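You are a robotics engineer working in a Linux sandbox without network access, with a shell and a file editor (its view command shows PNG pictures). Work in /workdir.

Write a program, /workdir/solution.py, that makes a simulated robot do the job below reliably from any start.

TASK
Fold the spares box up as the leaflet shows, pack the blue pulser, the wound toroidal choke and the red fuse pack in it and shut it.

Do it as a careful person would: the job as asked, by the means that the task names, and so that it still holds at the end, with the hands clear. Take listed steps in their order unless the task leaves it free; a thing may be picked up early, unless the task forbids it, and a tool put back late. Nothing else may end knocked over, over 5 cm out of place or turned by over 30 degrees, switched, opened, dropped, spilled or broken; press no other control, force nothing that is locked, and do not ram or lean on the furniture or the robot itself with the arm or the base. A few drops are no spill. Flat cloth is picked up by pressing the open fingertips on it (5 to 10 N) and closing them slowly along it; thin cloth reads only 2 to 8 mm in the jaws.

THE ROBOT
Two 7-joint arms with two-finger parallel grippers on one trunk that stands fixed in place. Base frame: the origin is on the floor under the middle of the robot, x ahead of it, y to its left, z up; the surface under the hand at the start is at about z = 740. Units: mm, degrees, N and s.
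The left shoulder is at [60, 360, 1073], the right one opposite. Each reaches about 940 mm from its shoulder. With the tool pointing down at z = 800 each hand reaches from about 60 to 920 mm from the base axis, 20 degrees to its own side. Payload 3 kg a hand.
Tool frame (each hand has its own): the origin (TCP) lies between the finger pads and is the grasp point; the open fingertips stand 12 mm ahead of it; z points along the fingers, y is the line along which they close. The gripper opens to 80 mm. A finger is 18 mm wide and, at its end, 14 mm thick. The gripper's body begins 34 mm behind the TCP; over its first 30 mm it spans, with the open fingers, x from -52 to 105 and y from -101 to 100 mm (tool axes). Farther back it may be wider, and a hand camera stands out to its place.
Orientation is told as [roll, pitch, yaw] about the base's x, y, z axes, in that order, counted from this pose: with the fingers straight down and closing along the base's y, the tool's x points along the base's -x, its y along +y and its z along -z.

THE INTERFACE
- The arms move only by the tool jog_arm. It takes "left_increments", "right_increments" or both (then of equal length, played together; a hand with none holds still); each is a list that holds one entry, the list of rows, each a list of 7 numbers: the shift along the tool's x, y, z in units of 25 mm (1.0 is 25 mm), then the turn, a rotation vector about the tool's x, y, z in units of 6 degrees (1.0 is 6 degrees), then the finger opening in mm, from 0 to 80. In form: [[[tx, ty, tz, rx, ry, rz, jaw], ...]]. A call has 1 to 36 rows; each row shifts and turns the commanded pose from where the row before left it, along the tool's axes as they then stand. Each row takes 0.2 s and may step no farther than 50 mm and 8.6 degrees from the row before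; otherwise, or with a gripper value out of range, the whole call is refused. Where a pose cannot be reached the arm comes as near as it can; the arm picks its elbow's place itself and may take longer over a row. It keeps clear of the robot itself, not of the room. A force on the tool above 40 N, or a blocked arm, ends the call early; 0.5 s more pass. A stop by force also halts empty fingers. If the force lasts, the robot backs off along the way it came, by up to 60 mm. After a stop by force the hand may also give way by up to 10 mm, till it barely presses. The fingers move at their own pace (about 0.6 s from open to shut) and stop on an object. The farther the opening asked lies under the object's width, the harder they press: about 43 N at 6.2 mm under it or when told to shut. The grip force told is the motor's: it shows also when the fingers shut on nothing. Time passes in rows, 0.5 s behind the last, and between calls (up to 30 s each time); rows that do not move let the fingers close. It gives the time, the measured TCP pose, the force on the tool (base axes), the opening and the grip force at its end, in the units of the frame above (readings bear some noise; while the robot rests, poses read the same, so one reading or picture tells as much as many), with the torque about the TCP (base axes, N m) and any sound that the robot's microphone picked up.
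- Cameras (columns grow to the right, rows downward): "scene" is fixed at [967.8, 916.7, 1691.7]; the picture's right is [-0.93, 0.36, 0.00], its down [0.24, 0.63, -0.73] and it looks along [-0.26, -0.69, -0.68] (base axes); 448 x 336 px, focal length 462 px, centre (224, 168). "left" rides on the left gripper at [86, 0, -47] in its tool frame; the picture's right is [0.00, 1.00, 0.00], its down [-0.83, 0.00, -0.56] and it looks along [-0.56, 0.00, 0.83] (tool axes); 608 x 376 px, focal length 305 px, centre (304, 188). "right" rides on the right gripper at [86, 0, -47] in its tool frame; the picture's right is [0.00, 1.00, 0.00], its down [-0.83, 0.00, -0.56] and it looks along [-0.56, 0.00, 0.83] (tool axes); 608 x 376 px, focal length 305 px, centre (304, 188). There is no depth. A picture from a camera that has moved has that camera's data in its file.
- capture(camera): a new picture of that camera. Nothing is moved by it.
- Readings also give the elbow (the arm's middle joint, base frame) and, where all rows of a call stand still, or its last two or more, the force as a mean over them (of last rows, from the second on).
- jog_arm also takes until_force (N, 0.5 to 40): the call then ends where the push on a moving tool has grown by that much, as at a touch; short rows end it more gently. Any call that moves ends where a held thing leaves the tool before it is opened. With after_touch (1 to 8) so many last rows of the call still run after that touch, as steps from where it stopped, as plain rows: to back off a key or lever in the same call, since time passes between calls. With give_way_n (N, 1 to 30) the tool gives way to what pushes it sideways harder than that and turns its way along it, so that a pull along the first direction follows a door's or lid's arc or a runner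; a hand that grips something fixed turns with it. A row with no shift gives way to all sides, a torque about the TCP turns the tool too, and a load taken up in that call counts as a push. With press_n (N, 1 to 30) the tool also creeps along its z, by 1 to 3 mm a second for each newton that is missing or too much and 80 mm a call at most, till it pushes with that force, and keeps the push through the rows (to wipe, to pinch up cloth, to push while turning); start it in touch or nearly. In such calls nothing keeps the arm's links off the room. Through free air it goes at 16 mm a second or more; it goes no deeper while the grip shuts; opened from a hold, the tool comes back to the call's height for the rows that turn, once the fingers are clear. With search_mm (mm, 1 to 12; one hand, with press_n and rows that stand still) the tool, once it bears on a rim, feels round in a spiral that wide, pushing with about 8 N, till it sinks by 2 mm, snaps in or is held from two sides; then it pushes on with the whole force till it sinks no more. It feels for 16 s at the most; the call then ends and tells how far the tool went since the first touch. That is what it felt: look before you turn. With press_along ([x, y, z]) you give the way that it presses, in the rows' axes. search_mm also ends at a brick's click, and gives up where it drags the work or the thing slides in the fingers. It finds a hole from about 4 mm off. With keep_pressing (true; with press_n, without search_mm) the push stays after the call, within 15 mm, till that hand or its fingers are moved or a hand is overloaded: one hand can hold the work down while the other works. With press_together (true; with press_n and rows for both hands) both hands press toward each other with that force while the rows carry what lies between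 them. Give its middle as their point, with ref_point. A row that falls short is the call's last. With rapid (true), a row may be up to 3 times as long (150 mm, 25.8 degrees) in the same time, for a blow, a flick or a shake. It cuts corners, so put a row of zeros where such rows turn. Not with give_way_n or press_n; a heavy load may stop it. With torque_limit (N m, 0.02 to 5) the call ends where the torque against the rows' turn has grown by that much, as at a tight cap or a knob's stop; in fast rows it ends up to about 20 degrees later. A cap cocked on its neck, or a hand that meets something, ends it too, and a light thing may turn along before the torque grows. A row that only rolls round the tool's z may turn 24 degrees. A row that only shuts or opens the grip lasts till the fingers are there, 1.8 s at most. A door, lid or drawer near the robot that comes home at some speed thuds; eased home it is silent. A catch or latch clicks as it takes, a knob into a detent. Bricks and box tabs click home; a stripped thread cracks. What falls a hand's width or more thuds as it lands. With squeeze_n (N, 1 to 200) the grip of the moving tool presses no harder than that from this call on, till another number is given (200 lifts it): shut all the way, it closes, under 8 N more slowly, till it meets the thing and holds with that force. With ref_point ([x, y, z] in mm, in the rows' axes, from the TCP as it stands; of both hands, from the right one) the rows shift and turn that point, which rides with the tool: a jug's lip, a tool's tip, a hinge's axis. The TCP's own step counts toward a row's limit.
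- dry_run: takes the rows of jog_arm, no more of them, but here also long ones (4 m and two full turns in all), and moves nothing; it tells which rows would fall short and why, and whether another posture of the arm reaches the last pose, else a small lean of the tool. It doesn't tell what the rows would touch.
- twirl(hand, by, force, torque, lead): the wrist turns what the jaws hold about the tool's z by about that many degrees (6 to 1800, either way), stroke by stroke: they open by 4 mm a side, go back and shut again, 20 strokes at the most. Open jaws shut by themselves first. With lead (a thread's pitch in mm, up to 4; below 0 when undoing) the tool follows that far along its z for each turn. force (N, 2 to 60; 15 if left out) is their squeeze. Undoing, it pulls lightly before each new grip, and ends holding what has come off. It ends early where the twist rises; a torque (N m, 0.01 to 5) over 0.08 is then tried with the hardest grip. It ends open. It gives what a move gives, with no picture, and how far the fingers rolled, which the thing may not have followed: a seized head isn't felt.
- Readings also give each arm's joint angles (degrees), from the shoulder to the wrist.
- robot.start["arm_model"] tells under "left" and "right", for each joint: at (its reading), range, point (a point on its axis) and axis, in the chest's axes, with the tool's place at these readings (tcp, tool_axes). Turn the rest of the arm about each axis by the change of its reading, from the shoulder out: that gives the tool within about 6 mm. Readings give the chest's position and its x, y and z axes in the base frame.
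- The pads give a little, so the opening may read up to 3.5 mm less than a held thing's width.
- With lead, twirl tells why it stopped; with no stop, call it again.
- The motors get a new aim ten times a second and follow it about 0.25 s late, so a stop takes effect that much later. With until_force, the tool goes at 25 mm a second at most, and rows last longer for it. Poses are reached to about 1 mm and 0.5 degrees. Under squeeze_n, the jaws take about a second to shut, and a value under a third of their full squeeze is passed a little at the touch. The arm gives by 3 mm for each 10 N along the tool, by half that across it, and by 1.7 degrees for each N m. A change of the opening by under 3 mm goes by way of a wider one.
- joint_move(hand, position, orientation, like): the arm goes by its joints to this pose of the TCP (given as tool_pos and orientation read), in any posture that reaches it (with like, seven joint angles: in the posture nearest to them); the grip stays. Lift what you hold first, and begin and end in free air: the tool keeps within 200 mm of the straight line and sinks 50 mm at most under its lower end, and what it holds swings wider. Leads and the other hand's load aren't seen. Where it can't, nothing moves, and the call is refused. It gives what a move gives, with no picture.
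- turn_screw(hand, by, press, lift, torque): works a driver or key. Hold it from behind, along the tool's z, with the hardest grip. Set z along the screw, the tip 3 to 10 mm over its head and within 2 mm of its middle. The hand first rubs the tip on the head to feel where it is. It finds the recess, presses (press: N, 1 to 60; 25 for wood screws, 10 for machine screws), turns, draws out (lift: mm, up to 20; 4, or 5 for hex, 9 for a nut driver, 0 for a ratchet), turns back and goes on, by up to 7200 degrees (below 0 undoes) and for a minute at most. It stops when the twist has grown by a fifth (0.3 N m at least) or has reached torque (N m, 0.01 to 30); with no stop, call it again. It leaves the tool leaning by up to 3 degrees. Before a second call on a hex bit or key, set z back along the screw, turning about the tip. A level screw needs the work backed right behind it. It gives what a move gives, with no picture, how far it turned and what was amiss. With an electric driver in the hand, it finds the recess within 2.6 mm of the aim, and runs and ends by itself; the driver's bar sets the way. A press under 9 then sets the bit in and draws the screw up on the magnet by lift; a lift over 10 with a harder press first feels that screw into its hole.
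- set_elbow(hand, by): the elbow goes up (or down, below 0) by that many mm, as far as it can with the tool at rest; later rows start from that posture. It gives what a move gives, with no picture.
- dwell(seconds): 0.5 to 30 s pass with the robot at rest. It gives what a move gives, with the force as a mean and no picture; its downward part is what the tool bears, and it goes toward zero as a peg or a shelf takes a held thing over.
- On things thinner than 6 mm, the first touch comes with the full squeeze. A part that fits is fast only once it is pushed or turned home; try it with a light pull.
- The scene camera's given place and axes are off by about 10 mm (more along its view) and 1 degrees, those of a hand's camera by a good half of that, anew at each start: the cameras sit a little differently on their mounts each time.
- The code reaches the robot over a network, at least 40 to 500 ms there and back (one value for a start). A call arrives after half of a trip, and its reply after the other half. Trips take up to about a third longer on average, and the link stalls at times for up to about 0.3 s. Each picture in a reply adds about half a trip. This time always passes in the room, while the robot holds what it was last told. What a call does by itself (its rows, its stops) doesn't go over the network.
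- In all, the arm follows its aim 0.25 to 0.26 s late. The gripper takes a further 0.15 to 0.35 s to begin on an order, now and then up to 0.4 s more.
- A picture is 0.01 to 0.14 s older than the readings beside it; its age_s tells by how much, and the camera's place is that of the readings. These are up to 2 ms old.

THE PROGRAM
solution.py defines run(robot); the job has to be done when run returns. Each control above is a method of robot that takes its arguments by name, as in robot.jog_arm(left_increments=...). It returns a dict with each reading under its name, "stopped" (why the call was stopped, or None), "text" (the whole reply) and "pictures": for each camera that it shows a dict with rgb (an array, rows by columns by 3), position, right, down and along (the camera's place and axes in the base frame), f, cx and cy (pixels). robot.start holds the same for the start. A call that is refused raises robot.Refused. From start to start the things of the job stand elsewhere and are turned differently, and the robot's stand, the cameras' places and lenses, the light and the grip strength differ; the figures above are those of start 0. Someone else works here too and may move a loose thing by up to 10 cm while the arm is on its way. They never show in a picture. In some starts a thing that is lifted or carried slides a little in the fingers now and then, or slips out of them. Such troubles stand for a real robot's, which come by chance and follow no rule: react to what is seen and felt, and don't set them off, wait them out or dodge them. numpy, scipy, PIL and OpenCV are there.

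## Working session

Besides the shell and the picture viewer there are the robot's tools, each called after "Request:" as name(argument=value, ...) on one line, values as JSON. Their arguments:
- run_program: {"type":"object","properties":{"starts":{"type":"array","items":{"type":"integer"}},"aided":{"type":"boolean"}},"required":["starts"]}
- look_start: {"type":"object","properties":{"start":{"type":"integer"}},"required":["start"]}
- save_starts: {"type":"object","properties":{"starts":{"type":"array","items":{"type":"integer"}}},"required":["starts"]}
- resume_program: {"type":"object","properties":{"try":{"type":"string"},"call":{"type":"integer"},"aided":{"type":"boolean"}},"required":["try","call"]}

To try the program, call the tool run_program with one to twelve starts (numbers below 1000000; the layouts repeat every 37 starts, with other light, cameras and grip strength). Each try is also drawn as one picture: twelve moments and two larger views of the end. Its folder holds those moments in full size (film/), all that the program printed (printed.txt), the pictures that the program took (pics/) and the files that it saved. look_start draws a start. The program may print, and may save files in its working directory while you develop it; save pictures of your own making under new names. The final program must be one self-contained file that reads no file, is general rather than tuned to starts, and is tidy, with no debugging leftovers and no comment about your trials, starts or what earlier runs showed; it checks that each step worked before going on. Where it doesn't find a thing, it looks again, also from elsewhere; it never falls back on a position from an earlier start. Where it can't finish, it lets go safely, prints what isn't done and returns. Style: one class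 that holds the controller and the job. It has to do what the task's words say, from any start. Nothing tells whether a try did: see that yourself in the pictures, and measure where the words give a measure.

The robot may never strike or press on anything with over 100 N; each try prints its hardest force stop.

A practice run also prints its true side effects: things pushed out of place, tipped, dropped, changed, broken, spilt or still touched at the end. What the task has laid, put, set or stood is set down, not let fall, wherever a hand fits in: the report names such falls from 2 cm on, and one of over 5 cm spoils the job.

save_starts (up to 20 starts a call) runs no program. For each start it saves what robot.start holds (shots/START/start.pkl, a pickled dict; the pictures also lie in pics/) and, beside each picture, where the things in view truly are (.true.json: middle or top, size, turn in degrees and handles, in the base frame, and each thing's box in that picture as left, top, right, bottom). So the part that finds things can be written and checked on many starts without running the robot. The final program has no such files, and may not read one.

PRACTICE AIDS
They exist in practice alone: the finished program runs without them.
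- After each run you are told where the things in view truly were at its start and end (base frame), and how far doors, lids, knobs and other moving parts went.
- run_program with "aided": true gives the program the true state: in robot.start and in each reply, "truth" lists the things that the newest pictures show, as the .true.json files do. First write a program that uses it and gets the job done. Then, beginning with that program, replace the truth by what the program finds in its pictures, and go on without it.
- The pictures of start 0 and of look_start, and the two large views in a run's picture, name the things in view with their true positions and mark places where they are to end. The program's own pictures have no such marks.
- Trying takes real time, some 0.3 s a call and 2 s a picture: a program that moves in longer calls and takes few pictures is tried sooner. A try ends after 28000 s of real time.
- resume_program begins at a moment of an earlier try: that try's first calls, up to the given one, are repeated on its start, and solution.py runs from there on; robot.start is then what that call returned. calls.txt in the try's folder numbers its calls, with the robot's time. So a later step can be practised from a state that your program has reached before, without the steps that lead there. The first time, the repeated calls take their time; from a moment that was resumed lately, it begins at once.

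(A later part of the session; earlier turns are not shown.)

```bash
cd /workdir && cat src/b_motion.py
```

```text
class BoxPacker:
    def __init__(self, robot):
        self.robot = robot
        self.reading = robot.start
        self.aim = {hand: self.measured(hand) for hand in HANDS}
        self.origin, self.yaw, self.mirror = vec(0, 0, TABLE), 0.0, 1
        self.lid_hand, self.tray_hand = HANDS
        self.first_origin = self.origin
        self.angle = dict.fromkeys(PANELS, 0.0)
        self.free_z = HIGH_Z
        self.parts, self.leaflet = {}, None
        self.carrier, self.tried_grasps = None, []
        self.camera_fix = {camera: np.zeros(7) for camera in CAMERAS}  # shift, turn, per cent of focal length

    # ------------------------------------------------------------------ frames

    @property
    def box_axes(self):
        return rotation((0, 0, self.yaw)) * (self.mirror, 1, 1)

    @staticmethod
    def tool_axes(pose):
        return rotation((-pose[5], pose[4], 0)) @ rotation((0, 0, pose[3])) * (1, -1, -1)

    @staticmethod
    def other(hand):
        return HANDS[1 - HANDS.index(hand)]

    def measured(self, hand):
        axes = Rotation.from_euler('xyz', self.reading[hand + '_orientation'], degrees=True).as_matrix()
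        axes = axes * (-1, 1, -1)
        up = -axes[:, 2]
        lean = heading(azimuth(up)) * np.degrees(np.arctan2(np.hypot(*up[:2]), up[2]))
        camera = azimuth(rotation((lean[1], -lean[0], 0)) @ axes[:, 0])
        return vec(*(self.reading[hand + '_tool_pos'] - 12 * up), wrap(camera, MID_AZIMUTH[hand]), *lean,
                   np.clip(self.reading[hand + '_width'], 0, 80))

    def in_box(self, pose):
        axes = self.box_axes.T
        return vec(*axes @ (pose[:3] - self.origin), azimuth(axes[:2, :2] @ heading(pose[3])),
                   *axes[:2, :2] @ pose[4:6], pose[6])

    def in_base(self, hand, pose):
        axes = self.box_axes
        camera = wrap(azimuth(axes[:2, :2] @ heading(pose[3])), MID_AZIMUTH[hand])
        return vec(*(axes @ pose[:3] + self.origin), camera, *axes[:2, :2] @ pose[4:6], pose[6])

    def resolve(self, hand, waypoint, before=None):
        """The pose in the base frame that a waypoint stands for."""
        local = self.in_box(self.aim[hand] if before is None else before)
        return self.in_base(hand, vec(*(waypoint.get(key, value) for key, value in zip(POSE, local))))

    def waypoint(self, pose):
        return dict(zip(POSE, self.in_box(pose)))

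    def place(self, hand):
        return self.in_box(self.measured(hand))

    def force(self, hand):
        return self.box_axes.T @ self.reading[hand + '_force']

    def wrist(self, hand, pose):
        axes = self.tool_axes(pose)
        top = pose[:3] - 222 * axes[:, 2]
        return top + 88 * unit(axes[:, :2] @ axes[:, :2].T @ (SHOULDER[hand] - top))

    def stretch(self, hand, pose):
        return np.linalg.norm(self.wrist(hand, pose) - SHOULDER[hand])

    def roll(self, hand, pose):
        """About what the arm's last joint reads at a pose."""
        return np.sign(SHOULDER[hand][1]) * (pose[3] - 180 - azimuth(self.wrist(hand, pose) - SHOULDER[hand]))

    def within_reach(self, hand, waypoint):
        """The waypoint, drawn in if far from the shoulder, or lowered if so close that the elbow would stick out."""
        pose = self.resolve(hand, waypoint)
        inward = (SHOULDER[hand] - pose[:3])[:2]
        over_leaflet = np.interp(abs(inward[1]), (55, 120), (HIGH_Z, 135))
        pose[2] = min(pose[2], TABLE + max(over_leaflet, np.linalg.norm(inward) - 190))
        while self.stretch(hand, pose) > ARM_SPAN:
            pose[:2] += 4 * unit(inward)
        return dict(waypoint, **to(*self.in_box(pose)[:3]))

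    def lid_is_far(self):
        return self.box_axes[:2, 1] @ self.origin[:2] > 0

    def share_work(self):
        """The lid goes to the hand on the side that it points to."""
        leftward = heading(azimuth(self.origin) + 83)
        self.lid_hand, self.tray_hand = HANDS if heading(self.yaw + 90) @ leftward > 0 else HANDS[::-1]
        self.mirror = -1 if (heading(self.yaw) @ leftward > 0) == (self.lid_hand == 'left') else 1

    # ------------------------------------------------------------------ motion

    def interpolate(self, hand, waypoints, before=None):
        pose, poses = self.aim[hand] if before is None else before, []
        for waypoint in waypoints:
            goal = self.resolve(hand, waypoint, pose)
            step = goal - pose
            rows = np.ceil(max(np.linalg.norm(step[:3]) / 40, np.linalg.norm(step[3:6]) / 7.5, waypoint.get('n', 1)))
            poses += [vec(*(pose + step * i / rows)[:6], goal[6]) for i in range(1, int(rows) + 1)]
            pose = goal
        return poses

    def increments(self, pose, poses):
        rows = []
        for goal in poses:
            old, new = self.tool_axes(pose), self.tool_axes(goal)
            shift = goal[:3] - pose[:3] - 12 * (new[:, 2] - old[:, 2])
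            turn = Rotation.from_matrix(old.T @ new).as_rotvec(degrees=True)
            rows.append(vec(*old.T @ shift / 25, *turn / 6, goal[6]).tolist())
            pose = goal
        return [rows]

    def jog(self, tracks, **options):
        rows = {hand + '_increments': self.increments(self.aim[hand], poses) for hand, poses in tracks.items()}
        self.reading = self.robot.jog_arm(**rows, **options)
        self.aim.update({hand: poses[-1].copy() for hand, poses in tracks.items()})
        text = self.reading['text']
        if self.reading['stopped'] or 'out of reach' in text:
            for hand in HANDS:
                self.aim[hand][:6] = self.measured(hand)[:6]
        return text

    def move(self, paths, resumes=2, **options):
        """Leads the hands through their waypoints together, going on after a passing jolt. Returns what was told."""
        tracks = {hand: self.interpolate(hand, waypoints) for hand, waypoints in paths.items()}
        told = ''
        while any(tracks.values()):
            rows = max(map(len, tracks.values()))
            tracks = {hand: poses + poses[-1:] * (rows - len(poses)) for hand, poses in tracks.items()}
            before = {hand: self.aim[hand].copy() for hand in HANDS}
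            call = {hand: poses[:CALL_ROWS] for hand, poses in tracks.items()}
            text = self.jog(call, **options)
            told += text
            stop = self.reading['stopped'] or ''
            short = [hand for hand, poses in call.items() if np.linalg.norm((poses[-1] - self.aim[hand])[:3]) > 6]
            if not stop and not short:
                tracks = {hand: poses[CALL_ROWS:] for hand, poses in tracks.items()}
                continue
            if resumes and re.search('the other arm|arm on something outside', text):
                for hand in HANDS:
                    self.raise_elbow(hand, -30, 400 if 'the other arm' in text else 40)
            elif resumes and not stop and re.search('joint [13] at its end', text):
                self.reading = self.robot.set_elbow(hand=short[0], by=-50)
            elif not resumes or not stop or 'blocked' in stop:
                raise InterruptedError('a hand was stopped' if stop else 'a hand could not reach its place')
            resumes, options = resumes - 1, {}
            row = re.search(r'row (\d+)', stop or text)
            done = max(0, (int(row.group(1)) if row else min(rows, CALL_ROWS)) - 2)
            for hand in HANDS:
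                rest = ([before[hand]] + tracks[hand])[done:] if hand in tracks else [before[hand]]
                tracks[hand] = [self.aim[hand] + (rest[0] - self.aim[hand]) * i / 4 for i in (1, 2, 3)] + rest
        return told

    def go(self, hand, *waypoints, **options):
        return self.move({hand: waypoints}, **options)

    def travel(self, hand, *waypoints):
        """Moves a hand through free air. Near the shoulder the elbow swings out, so it is put back every few rows."""
        poses = self.interpolate(hand, waypoints)
        while poses:
            rows = 3 if min(self.stretch(hand, pose) for pose in poses[:12]) < 480 else 12
            self.go(hand, *map(self.waypoint, poses[:rows]), resumes=0)
            poses = poses[rows:]
            if self.aim[hand][2] > TABLE + 125:
                self.untwist(hand)

    def raise_elbow(self, hand, least, most):
        """Raises an elbow that has swung outward by less or more than that."""
        outward = unit(np.cross((0, 0, SHOULDER[hand][1]), self.wrist(hand, self.aim[hand]) - SHOULDER[hand]))
        if not least < (self.reading[hand + '_elbow'] - SHOULDER[hand]) @ outward < most:
            self.reading = self.robot.set_elbow(hand=hand, by=100)

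    def untwist(self, hand):
        """Turns back an arm that has rolled about itself, lest its elbow swing wide or a joint come to its end."""
        swing, lift, upper_roll, bend, fore_roll, tilt, _ = self.reading[hand + '_joint angles']
        if abs(upper_roll) > 25 or abs(fore_roll) > 35:
            pose = self.aim[hand]
            az = -np.sign(SHOULDER[hand][1]) * azimuth(self.wrist(hand, pose) - SHOULDER[hand])
            like = vec(az, lift * cos(swing - az), 0, max(45, bend), 0, tilt * cos(fore_roll), self.roll(hand, pose))
            here = dict(position=self.reading[hand + '_tool_pos'], orientation=self.reading[hand + '_orientation'])
            with contextlib.suppress(self.robot.Refused):
                self.reading = self.robot.joint_move(hand=hand, like=like.tolist(), **here)

    def upward(self, hand):
        return to(z=max(self.within_reach(hand, to(z=self.free_z))['z'], self.aim[hand][2] - TABLE), n=3)

    def rise(self):
        try:
            self.move({hand: [self.upward(hand)] for hand in HANDS})
        except InterruptedError:
            back = {hand: shifted(pose, 25 * unit(SHOULDER[hand] - pose[:3])) for hand, pose in self.aim.items()}
            self.move({hand: [to(*self.in_box(back[hand])[:3], n=3), self.upward(hand)] for hand in HANDS})

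    def station(self, places, height=None):
        """Brings both hands above new places. Where one has to turn, they first make room for each other."""
        for hand in HANDS:
            self.untwist(hand)
        places = {hand: self.within_reach(hand, dict(place, z=height or self.free_z)) for hand, place in places.items()}
        goals = {hand: self.resolve(hand, places[hand]) for hand in HANDS}
        paths = {hand: [self.upward(hand)] for hand in HANDS}
        steps = [goals[hand] - self.aim[hand] for hand in HANDS]
        if any(abs(step[3]) > 20 or step[2] < -50 for step in steps):
            rows = int(max(max(abs(step[3]) / 7, np.linalg.norm(step[:3]) / 35) for step in steps)) + 1
            for poses, n in ((self.aim, 4), (goals, rows)):
                local = {hand: self.in_box(poses[hand]) for hand in HANDS}
                apart = unit(vec(-1, 1))
                lack = max(0, 250 - (local[self.lid_hand] - local[self.tray_hand])[:2] @ apart)
                for hand, share in ((self.lid_hand, .5), (self.tray_hand, -.5)):
                    x, y = local[hand][:2] + apart * lack * share
                    z = max(self.free_z, places[hand]['z'], self.upward(hand)['z'])
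                    paths[hand].append(self.within_reach(hand, to(x, y, z, az=local[hand][3], lx=0, ly=0, n=n)))
        self.move({hand: paths[hand] + [dict(places[hand], n=4)] for hand in HANDS})
        for hand in HANDS:
            self.untwist(hand)
            self.aim[hand][:6] += .4 * (self.measured(hand) - self.aim[hand])[:6]
        return places

    def hold_and_reach(self, worker, start, hold, height=CARD, press=20):
        """The worker goes down to its start while the other hand pins the card to the table."""
        holder = self.other(worker)
        self.station({worker: start, holder: hold})
        self.move({worker: [dict(start, z=70)], holder: [dict(hold, z=70)]})
        for hand in HANDS:
            self.untwist(hand)
        touch = height + FINGER * sin(np.hypot(hold['lx'], hold['ly']))
        self.move({worker: [dict(start, z=start['z'] + 9, n=2), to(z=start['z'] + 3, n=3), to(z=start['z'], n=4)],
                   holder: [dict(hold, z=touch + 8, n=2), to(z=touch + 1, n=3), to(z=touch - press / 2.3, n=4)]})
        if self.force(holder)[2] < .8 * press:
            self.bear_on(holder, lambda depth: to(z=touch - depth), vec(0, 0, 1), press / 2.3 + 2.5, press - 1)

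    def skim_table(self, hand, dip):
        """Brings the fingertips' lowest corner, dip under their middle, to just above the table top."""
        for _ in range(4):
            z = self.place(hand)[2] - dip
            if z < 1.4 and self.force(hand)[2] < 3:
                return
            self.aim[hand][2] += z - SKIM if z >= 1.4 else -.7
            self.go(hand, to(z=SKIM + dip, n=max(1, int(z * 1.5))))

    def bear_on(self, hand, waypoint_at, away, depth, push):
        """Pushes deeper until the card pushes back along `away`; returns the depth that it took."""
        lack = 0
        for _ in range(3):
            depth += min(2.5, lack / 1.5)
            self.go(hand, dict(waypoint_at(depth), n=4), to(n=2), resumes=4)
            lack = push - self.force(hand) @ away
            if lack < 2.5:
                break
        return depth
```

```bash
cd /workdir && cat src/c_vision.py src/e_run.py
```

```text
    # ------------------------------------------------------------------ seeing the box

    def panel_frames(self, angles):
        """For each panel, the axes and shift that take it from the flat blank to its place in the base frame."""
        frames = {}
        for name, (parent, point, axis, _) in PANELS.items():
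            turn = rotation(axis * angles[name])
            axes, shift = frames[parent] if parent else (self.box_axes, self.origin)
            frames[name] = axes @ turn, axes @ (point - turn @ point) + shift
        return frames

    def outlines(self, angles):
        return {name: PANELS[name][3] @ axes.T + shift for name, (axes, shift) in self.panel_frames(angles).items()}

    def look(self, camera):
        return prepared(camera, self.robot.capture(camera=camera)['pictures'][camera])

    def camera(self, view):
        """A view's eye, axes and focal length, with the corrections found for its camera."""
        fix, axes = self.camera_fix[view['camera']], view['axes']
        return view['position'] + axes @ fix[:3], axes @ rotation(fix[3:6]), view['f'] * (1 + fix[6] / 100)

    def project(self, view, points):
        eye, axes, focal = self.camera(view)
        seen = (points - eye) @ axes
        return focal * seen[..., :2] / np.maximum(seen[..., 2:], 1) + (view['cx'], view['cy'])

    def rays(self, view, pixels):
        eye, axes, focal = self.camera(view)
        return eye, (pixels - (view['cx'], view['cy'])) / focal @ axes[:, :2].T + axes[:, 2]

    @staticmethod
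    def cast(frames, eye, rays):
        """How far each ray goes till it meets the box, and what it meets: BACKDROP, INNER_FACE or OUTER_FACE."""
        depth, face = np.full(len(rays), np.inf), np.full(len(rays), BACKDROP)
        for name, (axes, shift) in frames.items():
            corners = PANELS[name][3] @ axes.T + shift - eye
            walls = np.cross(corners, np.roll(corners, 1, 0))
            inside = np.flatnonzero((walls * np.sign(walls[0] @ corners[1]) @ rays.T > 0).all(0))
            height = corners[0] @ axes[:, 2]
            distance = height / (rays[inside] @ axes[:, 2])
            nearer = distance < depth[inside]
            depth[inside[nearer]], face[inside[nearer]] = distance[nearer], INNER_FACE if height < 0 else OUTER_FACE
        return depth, face

    def estimate(self):
        return np.concatenate([self.origin[:2], [self.yaw, *self.angle.values()], *self.camera_fix.values()])

    def assume(self, estimate):
        self.origin, self.yaw = vec(*estimate[:2], TABLE), estimate[2]
        self.angle = dict(zip(PANELS, estimate[3:]))
        self.camera_fix = dict(zip(CAMERAS, estimate[3 + len(PANELS):].reshape(len(CAMERAS), -1)))

    def mismatch(self, views):
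        """In how many grid points the pictures and the estimate differ about where the card's brown side shows."""
        frames = self.panel_frames(self.angle)
        return sum(abs((self.cast(frames, *self.rays(view, view['grid']))[1] == INNER_FACE) - view['brown']).sum()
                   for view in views)

    def search(self, views, shift, turn, panels, effort):
        """Seeks the box within this shift and turn of its last place, with these panels anywhere in their ranges."""
        start = self.estimate()
        free = [0, 1, 2] + [3 + list(PANELS).index(panel) for panel in panels]
        bounds = np.r_[start[:3, None] + np.outer((shift, shift, turn), (-1, 1)), ANGLE_LIMITS][free]

        def cost(values):
            estimate = start.copy()
            estimate[free] = values
            self.assume(estimate)
            return self.mismatch(views) + 8 * np.sum(abs(values - start[free]) / np.ptp(bounds, axis=1))

        return cost(lowest(cost, bounds, start[free], effort))

    def edge_points(self):
        frames = self.panel_frames(self.angle)
        return np.concatenate([EDGE_SAMPLES[name] @ axes.T + shift for name, (axes, shift) in frames.items()])

    def edge_offsets(self, view, points, blur):
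        """For pairs of points along edges: the normal in the picture, the way to the edge seen, and its weight."""
        pixels = self.project(view, points)
        normals = (pixels[:, 1] - pixels[:, 0])[:, ::-1] * (1, -1)
        normals /= np.linalg.norm(normals, axis=1, keepdims=True) + 1e-9
        steps = np.arange(-2.5 * blur - 1, 2.5 * blur + 1.1, .5)
        lines = pixels[:, :1] + steps[:, None] * normals[:, None]
        light, warmth = (np.gradient(sample(view[key], lines), .5, axis=1) for key in ('light', 'warmth'))
        contrast = np.hypot(light, 1.5 * warmth)
        peaks = (contrast[:, 1:-1] > contrast[:, :-2]) & (contrast[:, 1:-1] >= contrast[:, 2:])
        weights = peaks * ramp(contrast[:, 1:-1], .012, .1) * np.exp(-.5 * (steps[1:-1] / blur) ** 2)
        total = weights.sum(1)
        return normals, weights @ steps[1:-1] / (total + 1e-9), total / (total + .15)

    def in_sight(self, view, points, margin=3):
        pixels, eye = self.project(view, points), self.camera(view)[0]
        framed = ((pixels > margin) & (pixels < vec(*view['light'].shape[::-1]) - margin)).all(1)
        return framed & (self.cast(self.panel_frames(self.angle), eye, points - eye)[0] > .999)

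    def refine(self, views, spread, blurs):
        """Draws the box's edges onto those in the pictures. Returns the misfit and the share of edges found."""
        start, free = self.estimate(), np.flatnonzero(spread)
        for blur in blurs:
            estimate, points = self.estimate(), self.edge_points()
            shown = [self.in_sight(view, points[:, 0]) for view in views]
            found = [self.edge_offsets(view, points, blur) for view in views]
            normals, offsets, weights = map(np.concatenate, zip(*found))

            def across(trial):
                self.assume(trial)
                moved = self.edge_points()[:, 0]
                return (np.concatenate([self.project(view, moved) for view in views]) * normals).sum(1)

            nudged = np.array([across(estimate + .1 * nudge) for nudge in np.eye(len(start))[free]])
            slopes = (nudged - across(estimate)) / .1
            weighted = slopes * weights * np.concatenate(shown) / (2 * blur) ** 2
            stiffness = spread[free] ** -2.
            estimate[free] += np.linalg.solve(weighted @ slopes.T + np.diag(stiffness),
                                              weighted @ offsets + stiffness * (start - estimate)[free])
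            estimate[3:3 + len(PANELS)] = np.clip(estimate[3:3 + len(PANELS)], *ANGLE_LIMITS.T)
            self.assume(estimate)
        close = weights[np.concatenate([seen & (view['camera'] in HANDS) for view, seen in zip(views, shown)])]
        return np.sum(.8 - weights[np.concatenate(shown)]), close.sum() / (len(close) + 5)

    def find_blank(self, views):
        """Seeks the flat blank all over the table."""
        found = []
        for self.yaw in (0, 90, 180, 270):
            self.origin = vec(580, 0, TABLE)
            found.append((self.search(views, 280, 55, (), 12), self.yaw, self.origin))
        _, self.yaw, self.origin = min(found, key=lambda option: option[0])

    def calibrate(self, views):
        spread = np.r_[30, 30, 5, np.zeros(len(PANELS)), np.outer((1, 1, 2), CAMERA_SPREAD).ravel()]
        return self.refine(views, spread, (14, 12, 10, 8, 8, 6, 6, 4, 4, 3, 3, 2, 2, 1.5, 1.5))[1]

    def fit_box(self, views, expected, reaches):
        """Fits the box, within each (shift, turn) of its last place, from how it was and from how it should be now.

        Returns the share of edges that the best fit finds.
        """
        before, fits = self.estimate(), []
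        guesses = [({}, ()), (expected, ()), (expected, expected)] if expected else [({}, ())]
        for (shift, turn), (angles, free) in itertools.product(reaches, guesses):
            self.assume(before)
            self.angle.update(angles)
            self.search(views, shift, turn, free, 20 if free or shift > 10 else 6)
            loose = [12 if name in expected else 5 if abs(angle) > 8 else .5 for name, angle in self.angle.items()]
            spread = np.r_[5, 5, 2, 0, loose[1:], np.zeros(7 * len(CAMERAS))]
            misfit, share = self.refine(views, spread, (9, 7, 5, 5, 4, 3, 3, 2, 2, 1.5))
            fits.append((self.mismatch(views) + misfit, share, self.estimate()))
        _, share, estimate = min(fits, key=lambda fit: fit[0])
        self.assume(estimate)
        return share

    def look_from(self, height, lid_place, tray_place):
        places = {self.lid_hand: lid_place, self.tray_hand: tray_place}
        self.station({hand: dict(place, lx=0, ly=0, jaw=80) for hand, place in places.items()}, height)
        return [self.look(hand) for hand in HANDS]

    def look_along(self):
        x = self.stagger() + 20
        return self.look_from(HIGH_Z, to(-x, 125, az=90), to(x, -115, az=-90))

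    def look_over(self):
        """Pictures along and across the flat blank. The hands come in high, since the leaflet may stand under them."""
        def way_in(x, y, z):
            return to(z=max(z, LEAFLET[:, 2].max() + 30), n=3), to(*vec(x, y) * min(1, 280 / np.hypot(x, y)))

        self.move({hand: way_in(*self.place(hand)[:3]) for hand in HANDS})
        return self.look_along() + self.look_from(150.0, to(-130, 35, az=180), to(90, -35, az=0))

    # ------------------------------------------------------------------ seeing the other things

    def find_leaflet(self, views):
        """Seeks the rim of the leaflet's light face all around the box, first coarsely and then finely."""
        rim, directions = along_outline(LEAFLET, 40)
        inward = np.cross(unit(np.cross(directions[0], -directions[-1])), directions)
        blank_faces = [cv2.morphologyEx(view['light'], cv2.MORPH_CLOSE, np.ones((5, 5))) for view in views]

        def best_place(yaw, places, gap):
            axes, score = rotation((0, 0, yaw)), np.zeros(len(places))
            bands = [(places[:, None] + rim + inward * step) @ axes.T + self.origin for step in (gap, -gap)]
            for view, light in zip(views, blank_faces):
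                inner, outer = (self.project(view, band) for band in bands)
                framed = ((outer > 0) & (outer < light.shape[::-1])).all(2)
                rise = sample(light, inner) - sample(light, outer)
                score += (framed * np.clip(np.where(rim[:, 2] > 60, abs(rise) / 2, rise) - .04, -.1, .15)).sum(1)
            return score.max(), yaw, places[score.argmax()]

        yaw, place = 0, vec(0, 290, 0)
        for turns, (width, depth), gap in ((range(0, 360, 4), (300, 130), 14), (range(-5, 6), (27, 27), 5)):
            places = place + np.mgrid[-width:width:gap, -depth:depth:gap, :1].reshape(3, -1).T
            _, yaw, place = max((best_place(yaw + turn, places, gap) for turn in turns), key=lambda found: found[0])
        self.leaflet = (1.02 * LEAFLET + place - (0, 6, 0)) @ rotation((0, 0, yaw)).T + self.origin

    def blobs(self, view, part, tilt):
        """For each patch of the part's colour and about its size: where it would lie, and its hull."""
        colour = view['colours'][part]
        shapes = np.uint8(colour | view['black'] if part == CHOKE and tilt != FLAT else colour)
        reach = 3 if view['camera'] == 'scene' else 9
        _, labels = cv2.connectedComponents(cv2.dilate(shapes, np.ones((reach, reach))))
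        for label in np.unique(labels[colour]):
            hull = cv2.convexHull(cv2.findNonZero(shapes * (labels == label)))[:, 0]
            eye, ray = self.rays(view, (hull.min(0) + hull.max(0)) / 2)
            depth = (TABLE + 12 - eye[2]) / min(ray[2], -1e-3)
            spot, area = eye + depth * ray, cv2.contourArea(hull) * (depth / view['f']) ** 2
            if np.linalg.norm(spot - self.first_origin) < 600 and 80 < area < 7000:
                boxed = (abs(self.box_axes.T @ (spot - self.origin)) < WALL_Y).all()
                yield vec(*spot[:2], TABLE + CARD * boxed), hull

    def fit_part(self, view, part, tilt, spot, hull):
        """The place and turn at which the part, tilted by this rotation, covers the hull best.

        Both are cast from the eye onto a map of the surface below, where what is hidden doesn't count.
        Returns (share in common, centre, yaw, size).
        """
        size, (eye, rays) = abs(rotation(tilt).round()) @ PARTS[part], self.rays(view, hull)

        def mapped(sight):
            points = (eye - spot + sight * (spot[2] - eye[2]) / np.minimum(sight[:, 2:], -.05))[:, 1::-1] + 90
            outline = cv2.convexHull(np.int32(16 * points))
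            return cv2.fillConvexPoly(np.zeros((180, 180), np.uint8), outline, 1, shift=4) > 0

        def model(values):
            middle, axes = vec(*values[:2], spot[2] + size[2] / 2), rotation((0, 0, values[2])) @ rotation(tilt)
            return mapped(coloured_points(part, tilt, (eye - middle) @ axes) @ axes.T + middle - eye)

        def cost(values):
            covered = model(values)
            common, either = np.count_nonzero(covered & seen), np.count_nonzero(covered & shown | seen)
            hidden, whole = np.count_nonzero(covered & ~shown), np.count_nonzero(covered)
            return .15 * hidden / (whole + 1) - common / (either + 1)

        def around(guess, reach):
            return lowest(cost, guess[:, None] + np.outer(reach, (-1, 1)), guess, 20)

        seen = mapped(rays)
        shown = seen | self.in_sight(view, spot + np.mgrid[-90:90, -90:90, 2:3].reshape(3, -1).T, 0).reshape(seen.shape)
        rough = around(vec(*spot[:2], 0), (24, 24, 110))
        best = min((around(rough + (0, 0, turn), (8, 8, 12)) for turn in (0, 90)), key=cost)
        centre = vec(*best[:2], spot[2])
        yaw = self.base_yaw(view, centre) if part == CHOKE and tilt == FLAT else best[2]
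        return -cost(best) - .45 * np.mean(~shown[model(best)]) - .1 * (view['camera'] == 'scene'), centre, yaw, size

    def base_yaw(self, view, centre):
        """The turn of the choke's square black base."""
        def square(yaw, side):
            return along_outline(rectangle(centre, yaw, (side, side, 0), centre[2] + 2), side / 11.5)[0]

        def contrast(yaw):
            light = sample(view['light'], self.project(view, np.stack([square(yaw, 37), square(yaw, 47)])))
            return np.clip(light[1] - light[0], 0, .8).sum()

        return max(range(0, 90, 2), key=contrast)

    def find_part(self, part, views, least):
        """Takes the part's place from its best picture, if its shape fits that well. It is likeliest to lie flat."""
        def fits(tilts, share):
            tried = (self.fit_part(view, part, tilt, *blob)
                     for view in views for tilt in tilts for blob in self.blobs(view, part, tilt))
            return [fit for fit in tried if fit[0] > share]

        found, needed = fits([FLAT], least), .77 if part == CHOKE else .92
        if max([least] + [fit[0] for fit in found]) < needed - .07:
            found += fits(TIPPED[part], needed)
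        if found:
            self.parts[part] = max(found, key=lambda fit: fit[0])[1:]
        return bool(found)

    def seek(self, part):
        """Looks for a part with all cameras: at once, with the arms drawn back, and from over the box."""
        def draw_back():
            for hand in HANDS:
                self.park(hand)
                self.travel(hand, to(az=self.in_box(vec(0, 0, 0, 180, 0, 0, 0))[3]))

        def over_box():
            self.hover('left', vec(*self.origin[:2], TABLE + self.free_z, 180, 0, 0, 80))

        for move in (self.rise, draw_back, over_box):
            move()
            if self.find_part(part, [self.look(camera) for camera in CAMERAS], .5):
                return
        raise RuntimeError(f'the {part} was not found')

    def locate(self, part, hand):
        if not self.find_part(part, [self.look(hand)], .6):
            self.seek(part)

    def find_all(self):
        """Finds the blank, sets the cameras right by it, and then finds the leaflet and the parts."""
        views = [prepared(camera, picture) for camera, picture in self.reading['pictures'].items()]
        for _ in range(3):
            self.find_blank(views)
            self.calibrate(views)
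            self.share_work()
            views += self.look_over()
            if self.calibrate(views) > GOOD_FIT:
                break
            views = [self.look(camera) for camera in CAMERAS]
            self.camera_fix = {camera: np.zeros(7) for camera in CAMERAS}
        else:
            raise RuntimeError('the flat box was not found')
        self.first_origin, self.free_z = self.origin, 130.0
        self.find_leaflet(views)
        for part in PARTS:
            self.find_part(part, views, .6)

    def survey(self, expected):
        """Finds the box again, farther off too if it has moved, and any part that is plainly in sight."""
        views = [self.look(camera) for camera in (CAMERAS if self.free_z > 150 else HANDS)]
        before, near, far = self.estimate(), (10, 4), (130, 35)
        if self.fit_box(views, expected, [near]) < GOOD_FIT:
            self.assume(before)
            views += [self.look('scene')] + self.look_along()
            if self.fit_box(views, expected, [near, far]) < POOR_FIT:
                raise RuntimeError('the box was not found again')
        for part in PARTS:
            self.find_part(part, views, .86)


def run(robot):
    BoxPacker(robot).run()
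```

```bash
cd /workdir && cat /tmp/ears.py; cat dev/G; cat dev/mk; dev/G 117_start303 100 135 | cut -c1-220; ls runs | tail -8
```

```text
import glob,pickle,re,sys
for f in sorted(sum((glob.glob(f'runs/{a}*/log.txt') for a in sys.argv[1:]),[])):
    st={};o=[];last=None;seen=set()
    for l in open(f):
        if not l.startswith('#'): continue
        fn=l.split()[1]
        if fn in('curl_front','roll_front','raise_lid','shut_lid') and fn not in seen or (fn=='fit' and last=='roll_front'):
            seen.add(fn); o.append(f"{fn[:3]} {st.get('LB')},{st.get('RB')}"+(f" BW{st.get('BW')} LID{st.get('LID',0)}" if fn=='shut_lid' else ''))
        if fn in('roll_front','fit'): last=fn
        st.update(re.findall(r' ([A-Z]+)=(-?\d+)',l))
    print(f[5:-8].replace('_start',' '),int(f.split('start')[1].split('/')[0])%37,'|',' '.join(o))
#!/bin/bash
# G run from to
awk -v a=$2 -v b=$3 '/^#/{n=substr($1,2)+0} n>=a && n<=b' $(ls -d /workdir/runs/$1* | head -1)/log.txt | sed 's/  */ /g; s/\[ /[/g; s/ \]/]/g; s/ e[lr]=-*[0-9]*//g; s/ flip.=.//g' | cut -c1-${4:-170}
#!/bin/bash
# mk 'python statements' [class] [run call]
cd /workdir; cat src/[a-d]_*.py dev/aid.py > solution.py
python3 - "$@" >> solution.py <<'P'
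import sys,glob,pickle
a=sys.argv[1:]; cls=a[1] if len(a)>1 else 'Aided'
print(f"def run(robot):\n    s = {cls}(robot)")
if len(a)>2:
    f=sorted(glob.glob(f'/workdir/runs/{a[2]}*/records.pkl'),key=len)[0]
    R=[pickle.loads(r) for r in pickle.load(open(f,'rb'))]; r=[r for r in R if r['n']<=int(a[3])][-1]
    print(f"    r = pickle.loads({pickle.dumps(r)!r}); s.__dict__.update(r['state']); s.robot.T = {{**r['T'], **s.robot.T}}; s.robot.n = {a[3]}; s.angle.setdefault('floor', 0.)")
print("    try:\n        "+a[0]+"\n    except Exception: print(traceback.format_exc()[-600:])")
P
#100 bear_on t240 A[-44.5 115.1 5.7] F[-6 -8 25] w50 | 
#101 raise_front t248 B[19.5 -115.1 110.7] F[1 0 -1] w70 | box=[1 4]0t0 FW=42 IW=48
#102 rise t249 B[19. -115.4 132.2] F[0 0 0] w70 A[-48. 114.3 130.3] F[1 0 0] w50 | box=[0 3]0t0
#104 fit q0.84 err[0.8 -1. -0.1] 
#104 part pack True [5.3 1.1 3.2] least0.86
#105 station t254 B[22.3 -163.5 133.9] F[1 1 0] w20 A[-0.7 80.6 131.2] F[-1 0 0] w80 | box=[1 -1]0t0
#106 joint_move left [24. -2. 17. 158. -35. 12. -27.]
#107 hold_and_reach t256 B[23.8 -164.6 74.] F[0 0 2] w20 A[1.3 77.6 70.8] F[0 0 0] w80 |
#108 joint_move left [85. 14. -43. 157. -34. -1. -25.]
#109 hold_and_reach t261 B[23.4 -164.6 57.9] F[0 0 0] w20 A[1. 79.5 52.1] F[-1 0 13] w78 | box=[1 -2]0t0 LS=80 LB=82 RB=79
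#110 roll_front t263 A[0.4 77.2 46.5] F[-2 2 10] w60 | LS=89 RS=89 LB=85 RB=82
#111 roll_front t268 B[24. -67. 20.6] F[0 0 2] w30 | box=[1 -1]0t0 LF=90 RF=90 LB=87 RB=84 FW=89 WT=9 IW=134
#112 roll_front t270 B[24.5 -73.4 17.7] F[-2 0 0] w19 | box=[1 -3]0t0 LB=85 RB=82 WT=25
#113 roll_front t272 B[24.4 -76.5 16.5] F[-1 2 3] w13 | FW=91 WT=46 IW=126
#114 roll_front t274 B[23.8 -78.5 15.5] F[1 -5 4] w9 | box=[0 -3]0t0 WT=57 IW=122
#115 roll_front t276 A[-19.1 113.9 79.3] F[1 -1 0] w61 | box=[0 -1]0t0
#116 roll_front t277 B[23.3 -75.6 15.4] F[0 -7 20] w9 | box=[0 0]0t0 WT=59 IW=120
#117 roll_front t280 B[22.5 -68.5 6.7] F[3 -8 21] w13 | box=[-1 5]-1t0 WT=69 IW=107
#118 roll_front t281 B[22.5 -68.6 7.] F[1 -2 4] w9 | box=[0 7]0t0 IW=111 // stopped in row 3 (left hand): the held thing left the tool; the commanded pose is now the meas
#119 roll_front t283 B[23.1 -72.5 6.9] F[-1 4 10] w9 A[-19.8 115.2 80.2] F[0 1 0] w61 | box=[0 3]0t1
#120 roll_front t285 B[22.9 -73.6 6.9] F[0 3 7] w9 | box=[-1 2]0t0
#121 roll_front t288 B[22.4 -69.2 4.9] F[4 -12 36] w13 | box=[-2 5]-1t0 WT=88 IW=93 // heard: click, click
#122 roll_front t289 B[22.4 -73.6 4.6] F[-1 2 5] w9 | box=[-1 2]0t1
#123 roll_front t292 B[23.1 -74.6 8.3] F[0 0 0] w70 | box=[0 0]0t0 FW=89
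#124 roll_front t296 B[24.3 -73.8 54.5] F[0 1 1] w0 | 
#125 bear_on t298 B[24. -72.7 51.1] F[7 -3 26] w0 | FW=91
#126 bear_on t299 B[23.9 -72.5 51.] F[5 -5 30] w0 | 
#127 rise t301 B[24.3 -75.7 128.8] F[0 0 -1] w0 A[-19.7 116.4 130.5] F[-1 0 0] w61 | FW=89
#129 fit q0.78 err[0.7 -0.9 -0.1] 
#129 part pack True [5.1 1.1 3.5] least0.86
#130 station t306 B[0.1 -76.3 128.5] F[0 1 0] w50 A[-111.4 129.5 130.9] F[0 0 0] w51 | box=[1 -1]0t0
#131 slide_tray t313 B[0.6 -195.4 22.5] F[0 0 0] w49 | box=[2 -120]0t0 WT=85
#132 rise t314 B[0.8 -77.4 131.1] F[0 1 0] w49 | box=[2 0]0t0
#134 fit q0.77 err[0.6 0.3 0.3] 
#134 part choke True [1.3 0.2 -3.] least0.86
#135 joint_move left [43. -2. 6. 154. 0. 27. -53.]
116_start307
116_start308
116_start309
116_start310
117_start297
117_start303
117_start306
117_start340
```

```bash
cd /workdir && python3 /tmp/ears.py 115 117; for r in 117_start306 117_start340 117_start297; do echo $r; grep -n -B3 -A7 -m1 'roll_front' runs/$r/log.txt | sed 's/  */ /g; s/\[ /[/g; s/ \]/]/g; s/ e[lr]=-*[0-9]*//g; s/ flip.=.//g' | cut -c1-170; done
```

```text
115 231 9 | cur 85,85 rol 83,82 fit 83,84 rai 83,84 shu 85,85 BW24 LID0
115 262 3 | cur 86,85 rol 82,81 fit 84,82 rai 84,82 shu 86,85 BW29 LID0
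115 265 6 | cur 85,86 rol 83,84 fit 84,84 rai 84,84 shu 84,86 BW29 LID0
115 267 8 | cur 86,85 rol 83,81 fit 84,82 rai 84,82 shu 84,85 BW29 LID0
115 274 15 | cur 86,85 rol 81,80 fit 85,84 rai 85,84 shu 85,85 BW28 LID0
115 276 17 | cur 85,85 rol 83,81 fit 84,82 rai 84,82 shu 84,85 BW28 LID0
115 278 19 | cur 84,85 rol 81,82 fit 80,81 rai 80,81 shu 84,83 BW23 LID5
115 279 20 | cur 85,83 rol 82,79 fit 83,80 rai 83,80 shu 85,84 BW27 LID3
115 284 25 | cur 85,87 rol 85,87 fit 84,88 rai 84,88 shu 84,87 BW30 LID0
115 286 27 | cur 85,87 rol 85,87 fit 85,85 rai 85,85 shu 85,87 BW28 LID0
115 294 35 | cur 85,86 rol 85,88 fit 85,86 rai 85,86 shu 85,86 BW28 LID0
115 295 36 | cur 85,86 rol 82,82 fit 84,86 rai 84,86 shu 84,86 BW29 LID0
117 297 1 | cur 86,86 rol 81,83 fit 84,86 rai 84,86 shu 86,86 BW26 LID0
117 303 7 | cur 85,83 rol 82,79 fit 85,82 rai 85,82 shu 85,83 BW23 LID9
117 306 10 | cur 84,86 rol 81,82 fit 81,84 rai 81,82 shu 84,86 BW21 LID8
117 340 7 | cur 86,86 rol 84,83 fit 85,84 rai 85,84 shu 85,86 BW30 LID0
117_start306
103-#109 hold_and_reach t252 B[22.1 -164.9 71.3] F[0 0 1] w20 A[1.1 77.3 70.7] F[1 0 0] w80 | 
104-#110 joint_move right [84. 15. -33. 151. -34. 7. -8.]
105-#111 hold_and_reach t256 B[22.3 -165.5 56.2] F[-1 0 1] w20 A[1. 80.3 51.9] F[-2 1 12] w79 | LS=82 LB=81 RB=82
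106:#112 roll_front t258 A[0.6 77.5 46.8] F[0 2 9] w59 | LS=88 RS=91 RF=88 LB=84 RB=87
107-#113 roll_front t263 B[22.1 -65.3 17.2] F[-1 -1 4] w30 | LF=90 RF=90 FW=90 WT=10 IW=136
108-#114 roll_front t265 B[22.5 -74. 14.2] F[-1 1 0] w17 | box=[0 -3]0t0 LB=81 RB=84 WT=37 IW=130
109-#115 roll_front t267 B[22.2 -76.4 13.5] F[0 2 3] w12 | box=[-1 -3]0t0 WT=50 IW=125
110-#116 roll_front t269 B[22. -78.4 12.8] F[0 -3 4] w9 | WT=58 IW=122
111-#117 roll_front t270 A[-19.8 114.7 79.7] F[0 0 0] w61 | box=[-1 -1]0t0
112-#118 roll_front t271 B[21.8 -76.1 12.8] F[4 -5 20] w9 | 
113-#119 roll_front t274 B[20.3 -70.7 6.7] F[4 -9 30] w12 | box=[-3 3]1t0 WT=69 IW=108
117_start340
106-#107 hold_and_reach t268 B[23.4 -164.6 71.] F[1 0 0] w20 A[-1.1 78.5 70.6] F[-1 0 1] w80 |
107-#108 joint_move left [84. 14. -42. 158. -33. -2. -25.]
108-#109 hold_and_reach t273 B[22.8 -165.1 54.8] F[-1 -1 0] w20 A[1.7 79.2 51.7] F[-2 0 10] w79 | box=[1 -1]0t0 LS=82 RS=81 LB=84 RB=83
109:#110 roll_front t275 A[1.3 76.6 46.5] F[-1 1 10] w60 | LS=89 RS=88 LB=87 RB=86
110-#111 roll_front t281 B[23. -66.9 17.] F[0 -3 4] w30 | box=[1 0]0t0 LF=90 RF=90 FW=90 WT=9 IW=137
111-#112 roll_front t283 B[23.8 -74. 14.6] F[-3 3 2] w17 | box=[1 -2]0t0 RS=90 LB=85 RB=84 WT=36 IW=130
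112-#113 roll_front t285 B[23.8 -76.4 13.6] F[1 3 5] w12 | WT=49 IW=125
113-#114 roll_front t286 B[23.4 -78.1 12.8] F[0 -3 3] w9 | WT=58 IW=121
114-#115 roll_front t288 A[-19.4 114.1 79.3] F[0 0 0] w61 | box=[2 0]0t0
115-#116 roll_front t289 B[23.5 -76.3 12.7] F[2 -8 22] w9 | 
116-#117 roll_front t292 B[21.8 -68.6 6.6] F[2 -7 29] w11 | box=[-1 6]0t0 WT=70 IW=108
117_start297
91-#98 joint_move right [72. 20. -25. 142. -23. 10. -18.]
92-#99 hold_and_reach t262 B[22.5 -164.9 53.] F[1 0 0] w20 A[0.9 79.7 52.] F[0 0 9] w79 | LS=82 LB=81 RB=83
93-#100 bear_on t264 A[1.1 80.2 51.6] F[-1 1 12] w78 | 
94:#101 roll_front t266 A[0.5 75.8 46.7] F[1 0 6] w60 | LS=91 RS=90 LF=88 LB=87 RB=90
95-#102 roll_front t273 B[22.9 -66. 13.8] F[1 -1 2] w29 | box=[0 1]-0t0 LF=90 RF=90 LB=89 FW=90 WT=10 IW=139
96-#103 roll_front t274 B[23. -73.4 11.4] F[0 4 2] w19 | box=[1 -3]-0t0 LB=84 RB=86 WT=29 IW=134
97-#104 roll_front t277 B[22.9 -76.6 10.] F[1 -2 5] w12 | WT=48 IW=126
98-#105 roll_front t278 B[22.3 -77.6 9.2] F[2 -2 3] w9 | box=[0 -2]-0t0 WT=56 IW=122
99-#106 roll_front t280 A[-19.3 115. 80.8] F[0 0 0] w62 | box=[0 0]-0t0 WT=58
100-#107 roll_front t281 B[22.1 -75.2 8.9] F[4 -7 19] w9 | 
101-#108 roll_front t285 B[20.4 -69.9 6.8] F[4 -12 34] w12 | box=[-2 4]-0t0 WT=69 IW=107
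```

```bash
cd /workdir && cat runs/116_start303/printed.txt | head -30; sed -n 100,160p runs/116_start303/calls.txt | cut -c1-200
```

```text
shutting the lid: a hand was stopped
shutting the lid: a hand was stopped
Stopped, since shutting the lid did not work. Not done: shutting the box.
100 247.6 s jog_arm
101 247.7 s capture
102 247.9 s capture
103 252.6 s jog_arm
104 253.8 s joint_move
105 254.8 s jog_arm
106 257.4 s joint_move
107 259.8 s jog_arm
108 261.8 s jog_arm
109 267.7 s jog_arm
110 269.3 s jog_arm
111 271.2 s jog_arm
112 273.1 s jog_arm
113 274.5 s jog_arm
114 275.7 s jog_arm
115 279.0 s jog_arm
116 280.6 s jog_arm
117 281.8 s jog_arm
118 284.9 s jog_arm
119 285.9 s jog_arm
120 288.3 s jog_arm
121 290.9 s jog_arm
122 294.7 s jog_arm
123 296.5 s jog_arm
124 298.3 s jog_arm
125 299.5 s jog_arm
126 299.6 s capture
127 299.7 s capture
128 305.2 s jog_arm
129 312.2 s jog_arm
130 313.5 s jog_arm
131 313.6 s capture
132 313.7 s capture
133 319.0 s jog_arm
134 320.1 s jog_arm
135 322.4 s jog_arm
136 324.2 s jog_arm
137 326.8 s jog_arm
138 328.6 s jog_arm
139 330.8 s jog_arm
140 332.8 s jog_arm
141 340.6 s jog_arm
142 341.4 s jog_arm
143 342.8 s jog_arm
144 342.9 s capture
145 343.0 s capture
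146 350.6 s jog_arm
147 351.8 s jog_arm
148 354.1 s jog_arm
149 356.7 s jog_arm
150 357.9 s jog_arm
151 359.7 s jog_arm
152 361.5 s jog_arm
153 363.7 s jog_arm
154 365.7 s jog_arm
155 373.8 s jog_arm
156 379.0 s jog_arm
157 380.4 s jog_arm
158 380.5 s capture
159 380.6 s capture
160 385.1 s jog_arm
```

```bash
cd /workdir && cat dev/aid.py | cut -c1-200; cat dev/V; cat dev/ed.py; cat dev/S
```

```text
LOG = []
def print(*a):
    LOG.append(' '.join(map(str, a))); open('log.txt', 'w').write('\n'.join(LOG) + '\n')
import pickle, sys, traceback
np.set_printoptions(precision=1, suppress=True, linewidth=200)
SHORT = {'left side': 'LS', 'right side': 'RS', 'left front ear': 'LF', 'right front ear': 'RF', 'left back ear': 'LB', 'right back ear': 'RB', 'front wall': 'FW', 'wall top': 'WT', 'inner wall': 'IW'
class Spy:
    def __init__(s, robot): s.r = robot; s.start = robot.start; s.Refused = robot.Refused; s.n = 0; s.T = {}; s.note(robot.start); s.pics = []
    def note(s, res):
        s.T.update({t['name'].replace('spares box ', '').replace('lid ', ''): t for t in res.get('truth', [])})
    def __getattr__(s, k):
        def f(**kw):
            try: res = getattr(s.r, k)(**kw)
            except s.Refused as e: print('refused', k, kw.get('hand'), np.round(kw.get('like', 0)), e); raise
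            s.n += 1; s.note(res)
            if k in ('joint_move', 'set_elbow'):
                extra = [l[:150] for l in res['text'].split('\n') if not l.startswith(('time_s', 'left', 'right', 'chest', 'stops so', 'hardest'))]
                print(f"#{s.n} {k} {kw['hand']} {np.round(res[kw['hand'] + '_joint angles'])}", *('// ' + e for e in extra))
            if k == 'capture': s.pics.append((s.n, kw['camera']))
            return res
        return f
class Logged(BoxPacker):
    def __init__(s, robot):
        super().__init__(Spy(robot)); s.seen = {}; s.tipped = False; s.records = []
    def true_angles(s):
        sw = lambda k: k if s.mirror > 0 else k.replace('left', '#').replace('right', 'left').replace('#', 'right')
        return {k: s.robot.T[sw(k)]['now'] for k in SHORT if sw(k) in s.robot.T}
    def true_pose(s):
        T = s.robot.T; b = T.get('spares box')
        if not b: return None
        C = vec(*b['centre'][:2], TABLE); y = rotation((0, 0, b['yaw']))[:, 1]
        return C - y * WALL_Y * (1 - cos(b['tilt'])), b['yaw'], b['tilt']
    def state(s):
        now = {}; p = s.true_pose()
        if p: now['box'] = f"{(s.box_axes.T @ (p[0] - s.origin))[:2].round().astype(int)}{wrap(p[1] - s.yaw):.0f}t{p[2]:.0f}"
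        now.update({SHORT[k]: f"{v:.0f}".replace('-0', '0') for k, v in s.true_angles().items()})
        for h, sg in zip(HANDS, (1, -1)):
            u = s.reading[h + '_tool_pos'] - SHOULDER[h]; n = unit(np.cross((0, 0, sg), u)); now['e' + h[0]] = str(round((s.reading[h + '_elbow'] - SHOULDER[h]) @ n / 20))
            now['flip' + h[0]] = str(9 * int(abs(s.reading[h + '_joint angles'][2]) > 80))
        ch = {k: v for k, v in now.items() if (v != s.seen.get(k) if k == 'box' else abs(float(v) - float(s.seen.get(k, 0))) > 1)}
        s.seen.update(ch); return ' '.join(f'{k}={v}' for k, v in ch.items())
    def jog(s, tracks, **o):
        moved = [h for h in tracks if abs(np.array(tracks[h]) - s.aim[h]).max() > 1e-6] or list(tracks)
        text = super().jog(tracks, **o); L = s.reading; tracks = moved
        st = [f.name for f in traceback.extract_stack() if f.name not in ('jog', 'move', 'go', '<lambda>', '<genexpr>')]
        extra = [l[:32] if 'passed its limit' in l else l[:200] for l in text.split('\n') if not l.startswith(('time_s', 'left_', 'right_', 'chest', 'left joints', 'right joints', 'stops so', 'hardest
        t = f"#{s.robot.n} {st[-1]} t{L['time_s']:.0f}"
        for h in tracks: t += f" {'A' if h == s.lid_hand else 'B'}{s.place(h)[:3]} F{s.force(h).round().astype(int)} w{L[h + '_width']:.0f}"
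        print(t, '|', s.state(), *('// ' + e for e in extra)); s.dump()
        if 'blocked' in text or 'out of reach' in text: print(*(f"{h} q{np.round(L[h + '_joint angles'])} e{np.round(L[h + '_elbow'])}" for h in HANDS))
        return text
    def dump(s):
        keep = {k: v for k, v in s.__dict__.items() if k not in ('robot', 'reading', 'records', 'seen', 'views', 'jog', 'go')}
        s.records.append(pickle.dumps(dict(n=s.robot.n, state=keep, T=s.robot.T, pics=list(s.robot.pics), true=s.true_angles(), meas={h: s.measured(h) for h in HANDS}, q={h: s.reading[h + '_joint angl
        pickle.dump(s.records, open('records.pkl', 'wb'))
    def errs(s):
        p = s.true_pose(); tr = s.true_angles()
        return f"err{vec(*(s.origin - p[0])[:2], wrap(s.yaw - p[1]))} " + ' '.join(f'{SHORT[k]}{s.angle[k]:.0f}/{v:.0f}' for k, v in tr.items() if abs(s.angle[k] - v) > (16 if 'front ear' in k and v >
    def fit_box(s, views, expected, *a):
        q = super().fit_box(views, expected, *a); e = s.errs(); bad = q < .7 or '/' in e or np.linalg.norm(s.origin - s.true_pose()[0]) > 3
        print(f"#{s.robot.n} fit {'// ' * bool(bad)}q{q:.2f} {e}"); s.dump(); return q
    def find_part(s, part, views, least):
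        f = super().find_part(part, views, least)
        if f or least < .8:
            t = s.robot.T[part]; c, y, z = s.parts.get(part, (vec(0, 0, 0), 0, ())); e = vec(*(c - t['centre'])[:2], wrap(4 * (y - t['yaw'])) / 4)
            print(f"#{s.robot.n} part {'// ' * bool(not f or abs(e[:2]).max() > 6 or abs(e[2]) > 12 or tuple(z) != PARTS[part])}{part.split()[-1]} {f} {e} {z if tuple(z) != PARTS[part] else ''} least{
        return f
    def find_all(s):
        super().find_all(); print('yaw', round(s.yaw), s.origin, s.lid_hand, s.mirror, s.errs()); s.dump()
    def survey(s, e): super().survey(e); s.dump()
    def locate(s, *a): super().locate(*a); s.dump()
class Aided(Logged):
    def survey(s, panels=()):
        for h in HANDS + ('scene',) * (s.free_z > 150): s.robot.capture(camera=h)
        s.origin, s.yaw, _ = s.true_pose(); s.angle.update(s.true_angles()); s.true_parts(); s.dump()
    def true_parts(s):
        T = s.robot.T; s.parts = {k: (vec(*T[k]['centre'][:2], TABLE), T[k]['yaw'], PARTS[k]) for k in PARTS if k in T}; s.leaflet = None
        if 'leaflet' in T: s.leaflet = (LEAFLET - (0, 96.5, 0)) @ rotation((0, 0, T['leaflet']['yaw'])).T + (*T['leaflet']['centre'][:2], TABLE)
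    def locate(s, part, hand):
        s.robot.capture(camera=hand); s.true_parts(); s.dump()
    def find_all(s):
        s.origin, s.yaw, _ = s.true_pose(); s.first_origin = s.origin
        s.share_work()
        print('yaw', s.yaw, s.origin, s.lid_hand, s.mirror); s.dump()
        s.look_over(); s.free_z = 130.; s.true_parts(); s.dump()
    def look(s, h): s.robot.capture(camera=h)
#!/usr/bin/env python3
"""V run scale cols names...: sheet of a run's pictures -> pics/a.png"""
import sys,glob
from PIL import Image, ImageDraw
run=sorted(glob.glob('/workdir/runs/'+sys.argv[1]+'*'))[0]; sc=float(sys.argv[2]); cols=int(sys.argv[3]); N=sys.argv[4:]
w,h=int(608*sc),int(300*sc); W=Image.new('RGB',(w*min(cols,len(N)),h*((len(N)+cols-1)//cols)))
for i,n in enumerate(N):
    f=glob.glob(f'{run}/pics/{int(n):03d}_*.png')[0]; im=Image.open(f).convert('RGB')
    if 'scene' not in f: im=im.crop((0,0,608,300))
    im=im.resize((int(im.width*h/im.height),h),Image.LANCZOS); ImageDraw.Draw(im).text((3,3),n,fill=(255,0,255)); W.paste(im,(w*(i%cols),h*(i//cols)))
W.save('/workdir/pics/a.png')
import glob
def rep(a,b,n=1):
    hits=[(p,open(p).read()) for p in glob.glob('/workdir/src/[a-e]_*.py')]; c=sum(t.count(a) for p,t in hits)
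    assert c==n,(a,c)
    for p,t in hits:
        if a in t: open(p,'w').write(t.replace(a,b))
#!/bin/bash
# short log: only troubles and the last state
for d in /workdir/runs/$1*; do echo "== $(basename $d)"; python3 - $d/log.txt <<'P'
import sys,re
st={};n=0
for l in open(sys.argv[1]):
    l=re.sub(' +',' ',l.strip()).replace('[ ','[')
    if l.startswith(('yaw','refused joint_move')) or not l: continue
    if not l.startswith('#'): print('  '+l[:160]); continue
    f=l.split()[1]; st.update({k:v for k,v in re.findall(r' ([A-Z]+)=(-?\d+)',l)})
    if f=='bear_on' and l.endswith((': th',': t')): continue
    if '//' in l and 'click' not in l:
        n+=1
        if n<14: print('  '+re.sub(r' (e[lr]|flip.)=-?\d+|approached as far as the arm can|; the commanded.*','',l)[:210])
print('  end',' '.join(k+v for k,v in st.items()))
P
done
```

```bash
cd /workdir && ls runs/116_start306/pics | grep png | tail -14 | tr '\n' ' '; cat runs/116_start306/printed.txt; dev/V 116_start306 0.7 3 325 326 327 347 348 349
```

```text
287_right.png 300_right.png 303_left.png 304_right.png 305_scene.png 325_left.png 326_right.png 327_scene.png 347_left.png 348_right.png 349_scene.png 369_left.png 370_right.png 371_scene.png Stopped, since shutting the lid did not work. Not done: shutting the box.
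```

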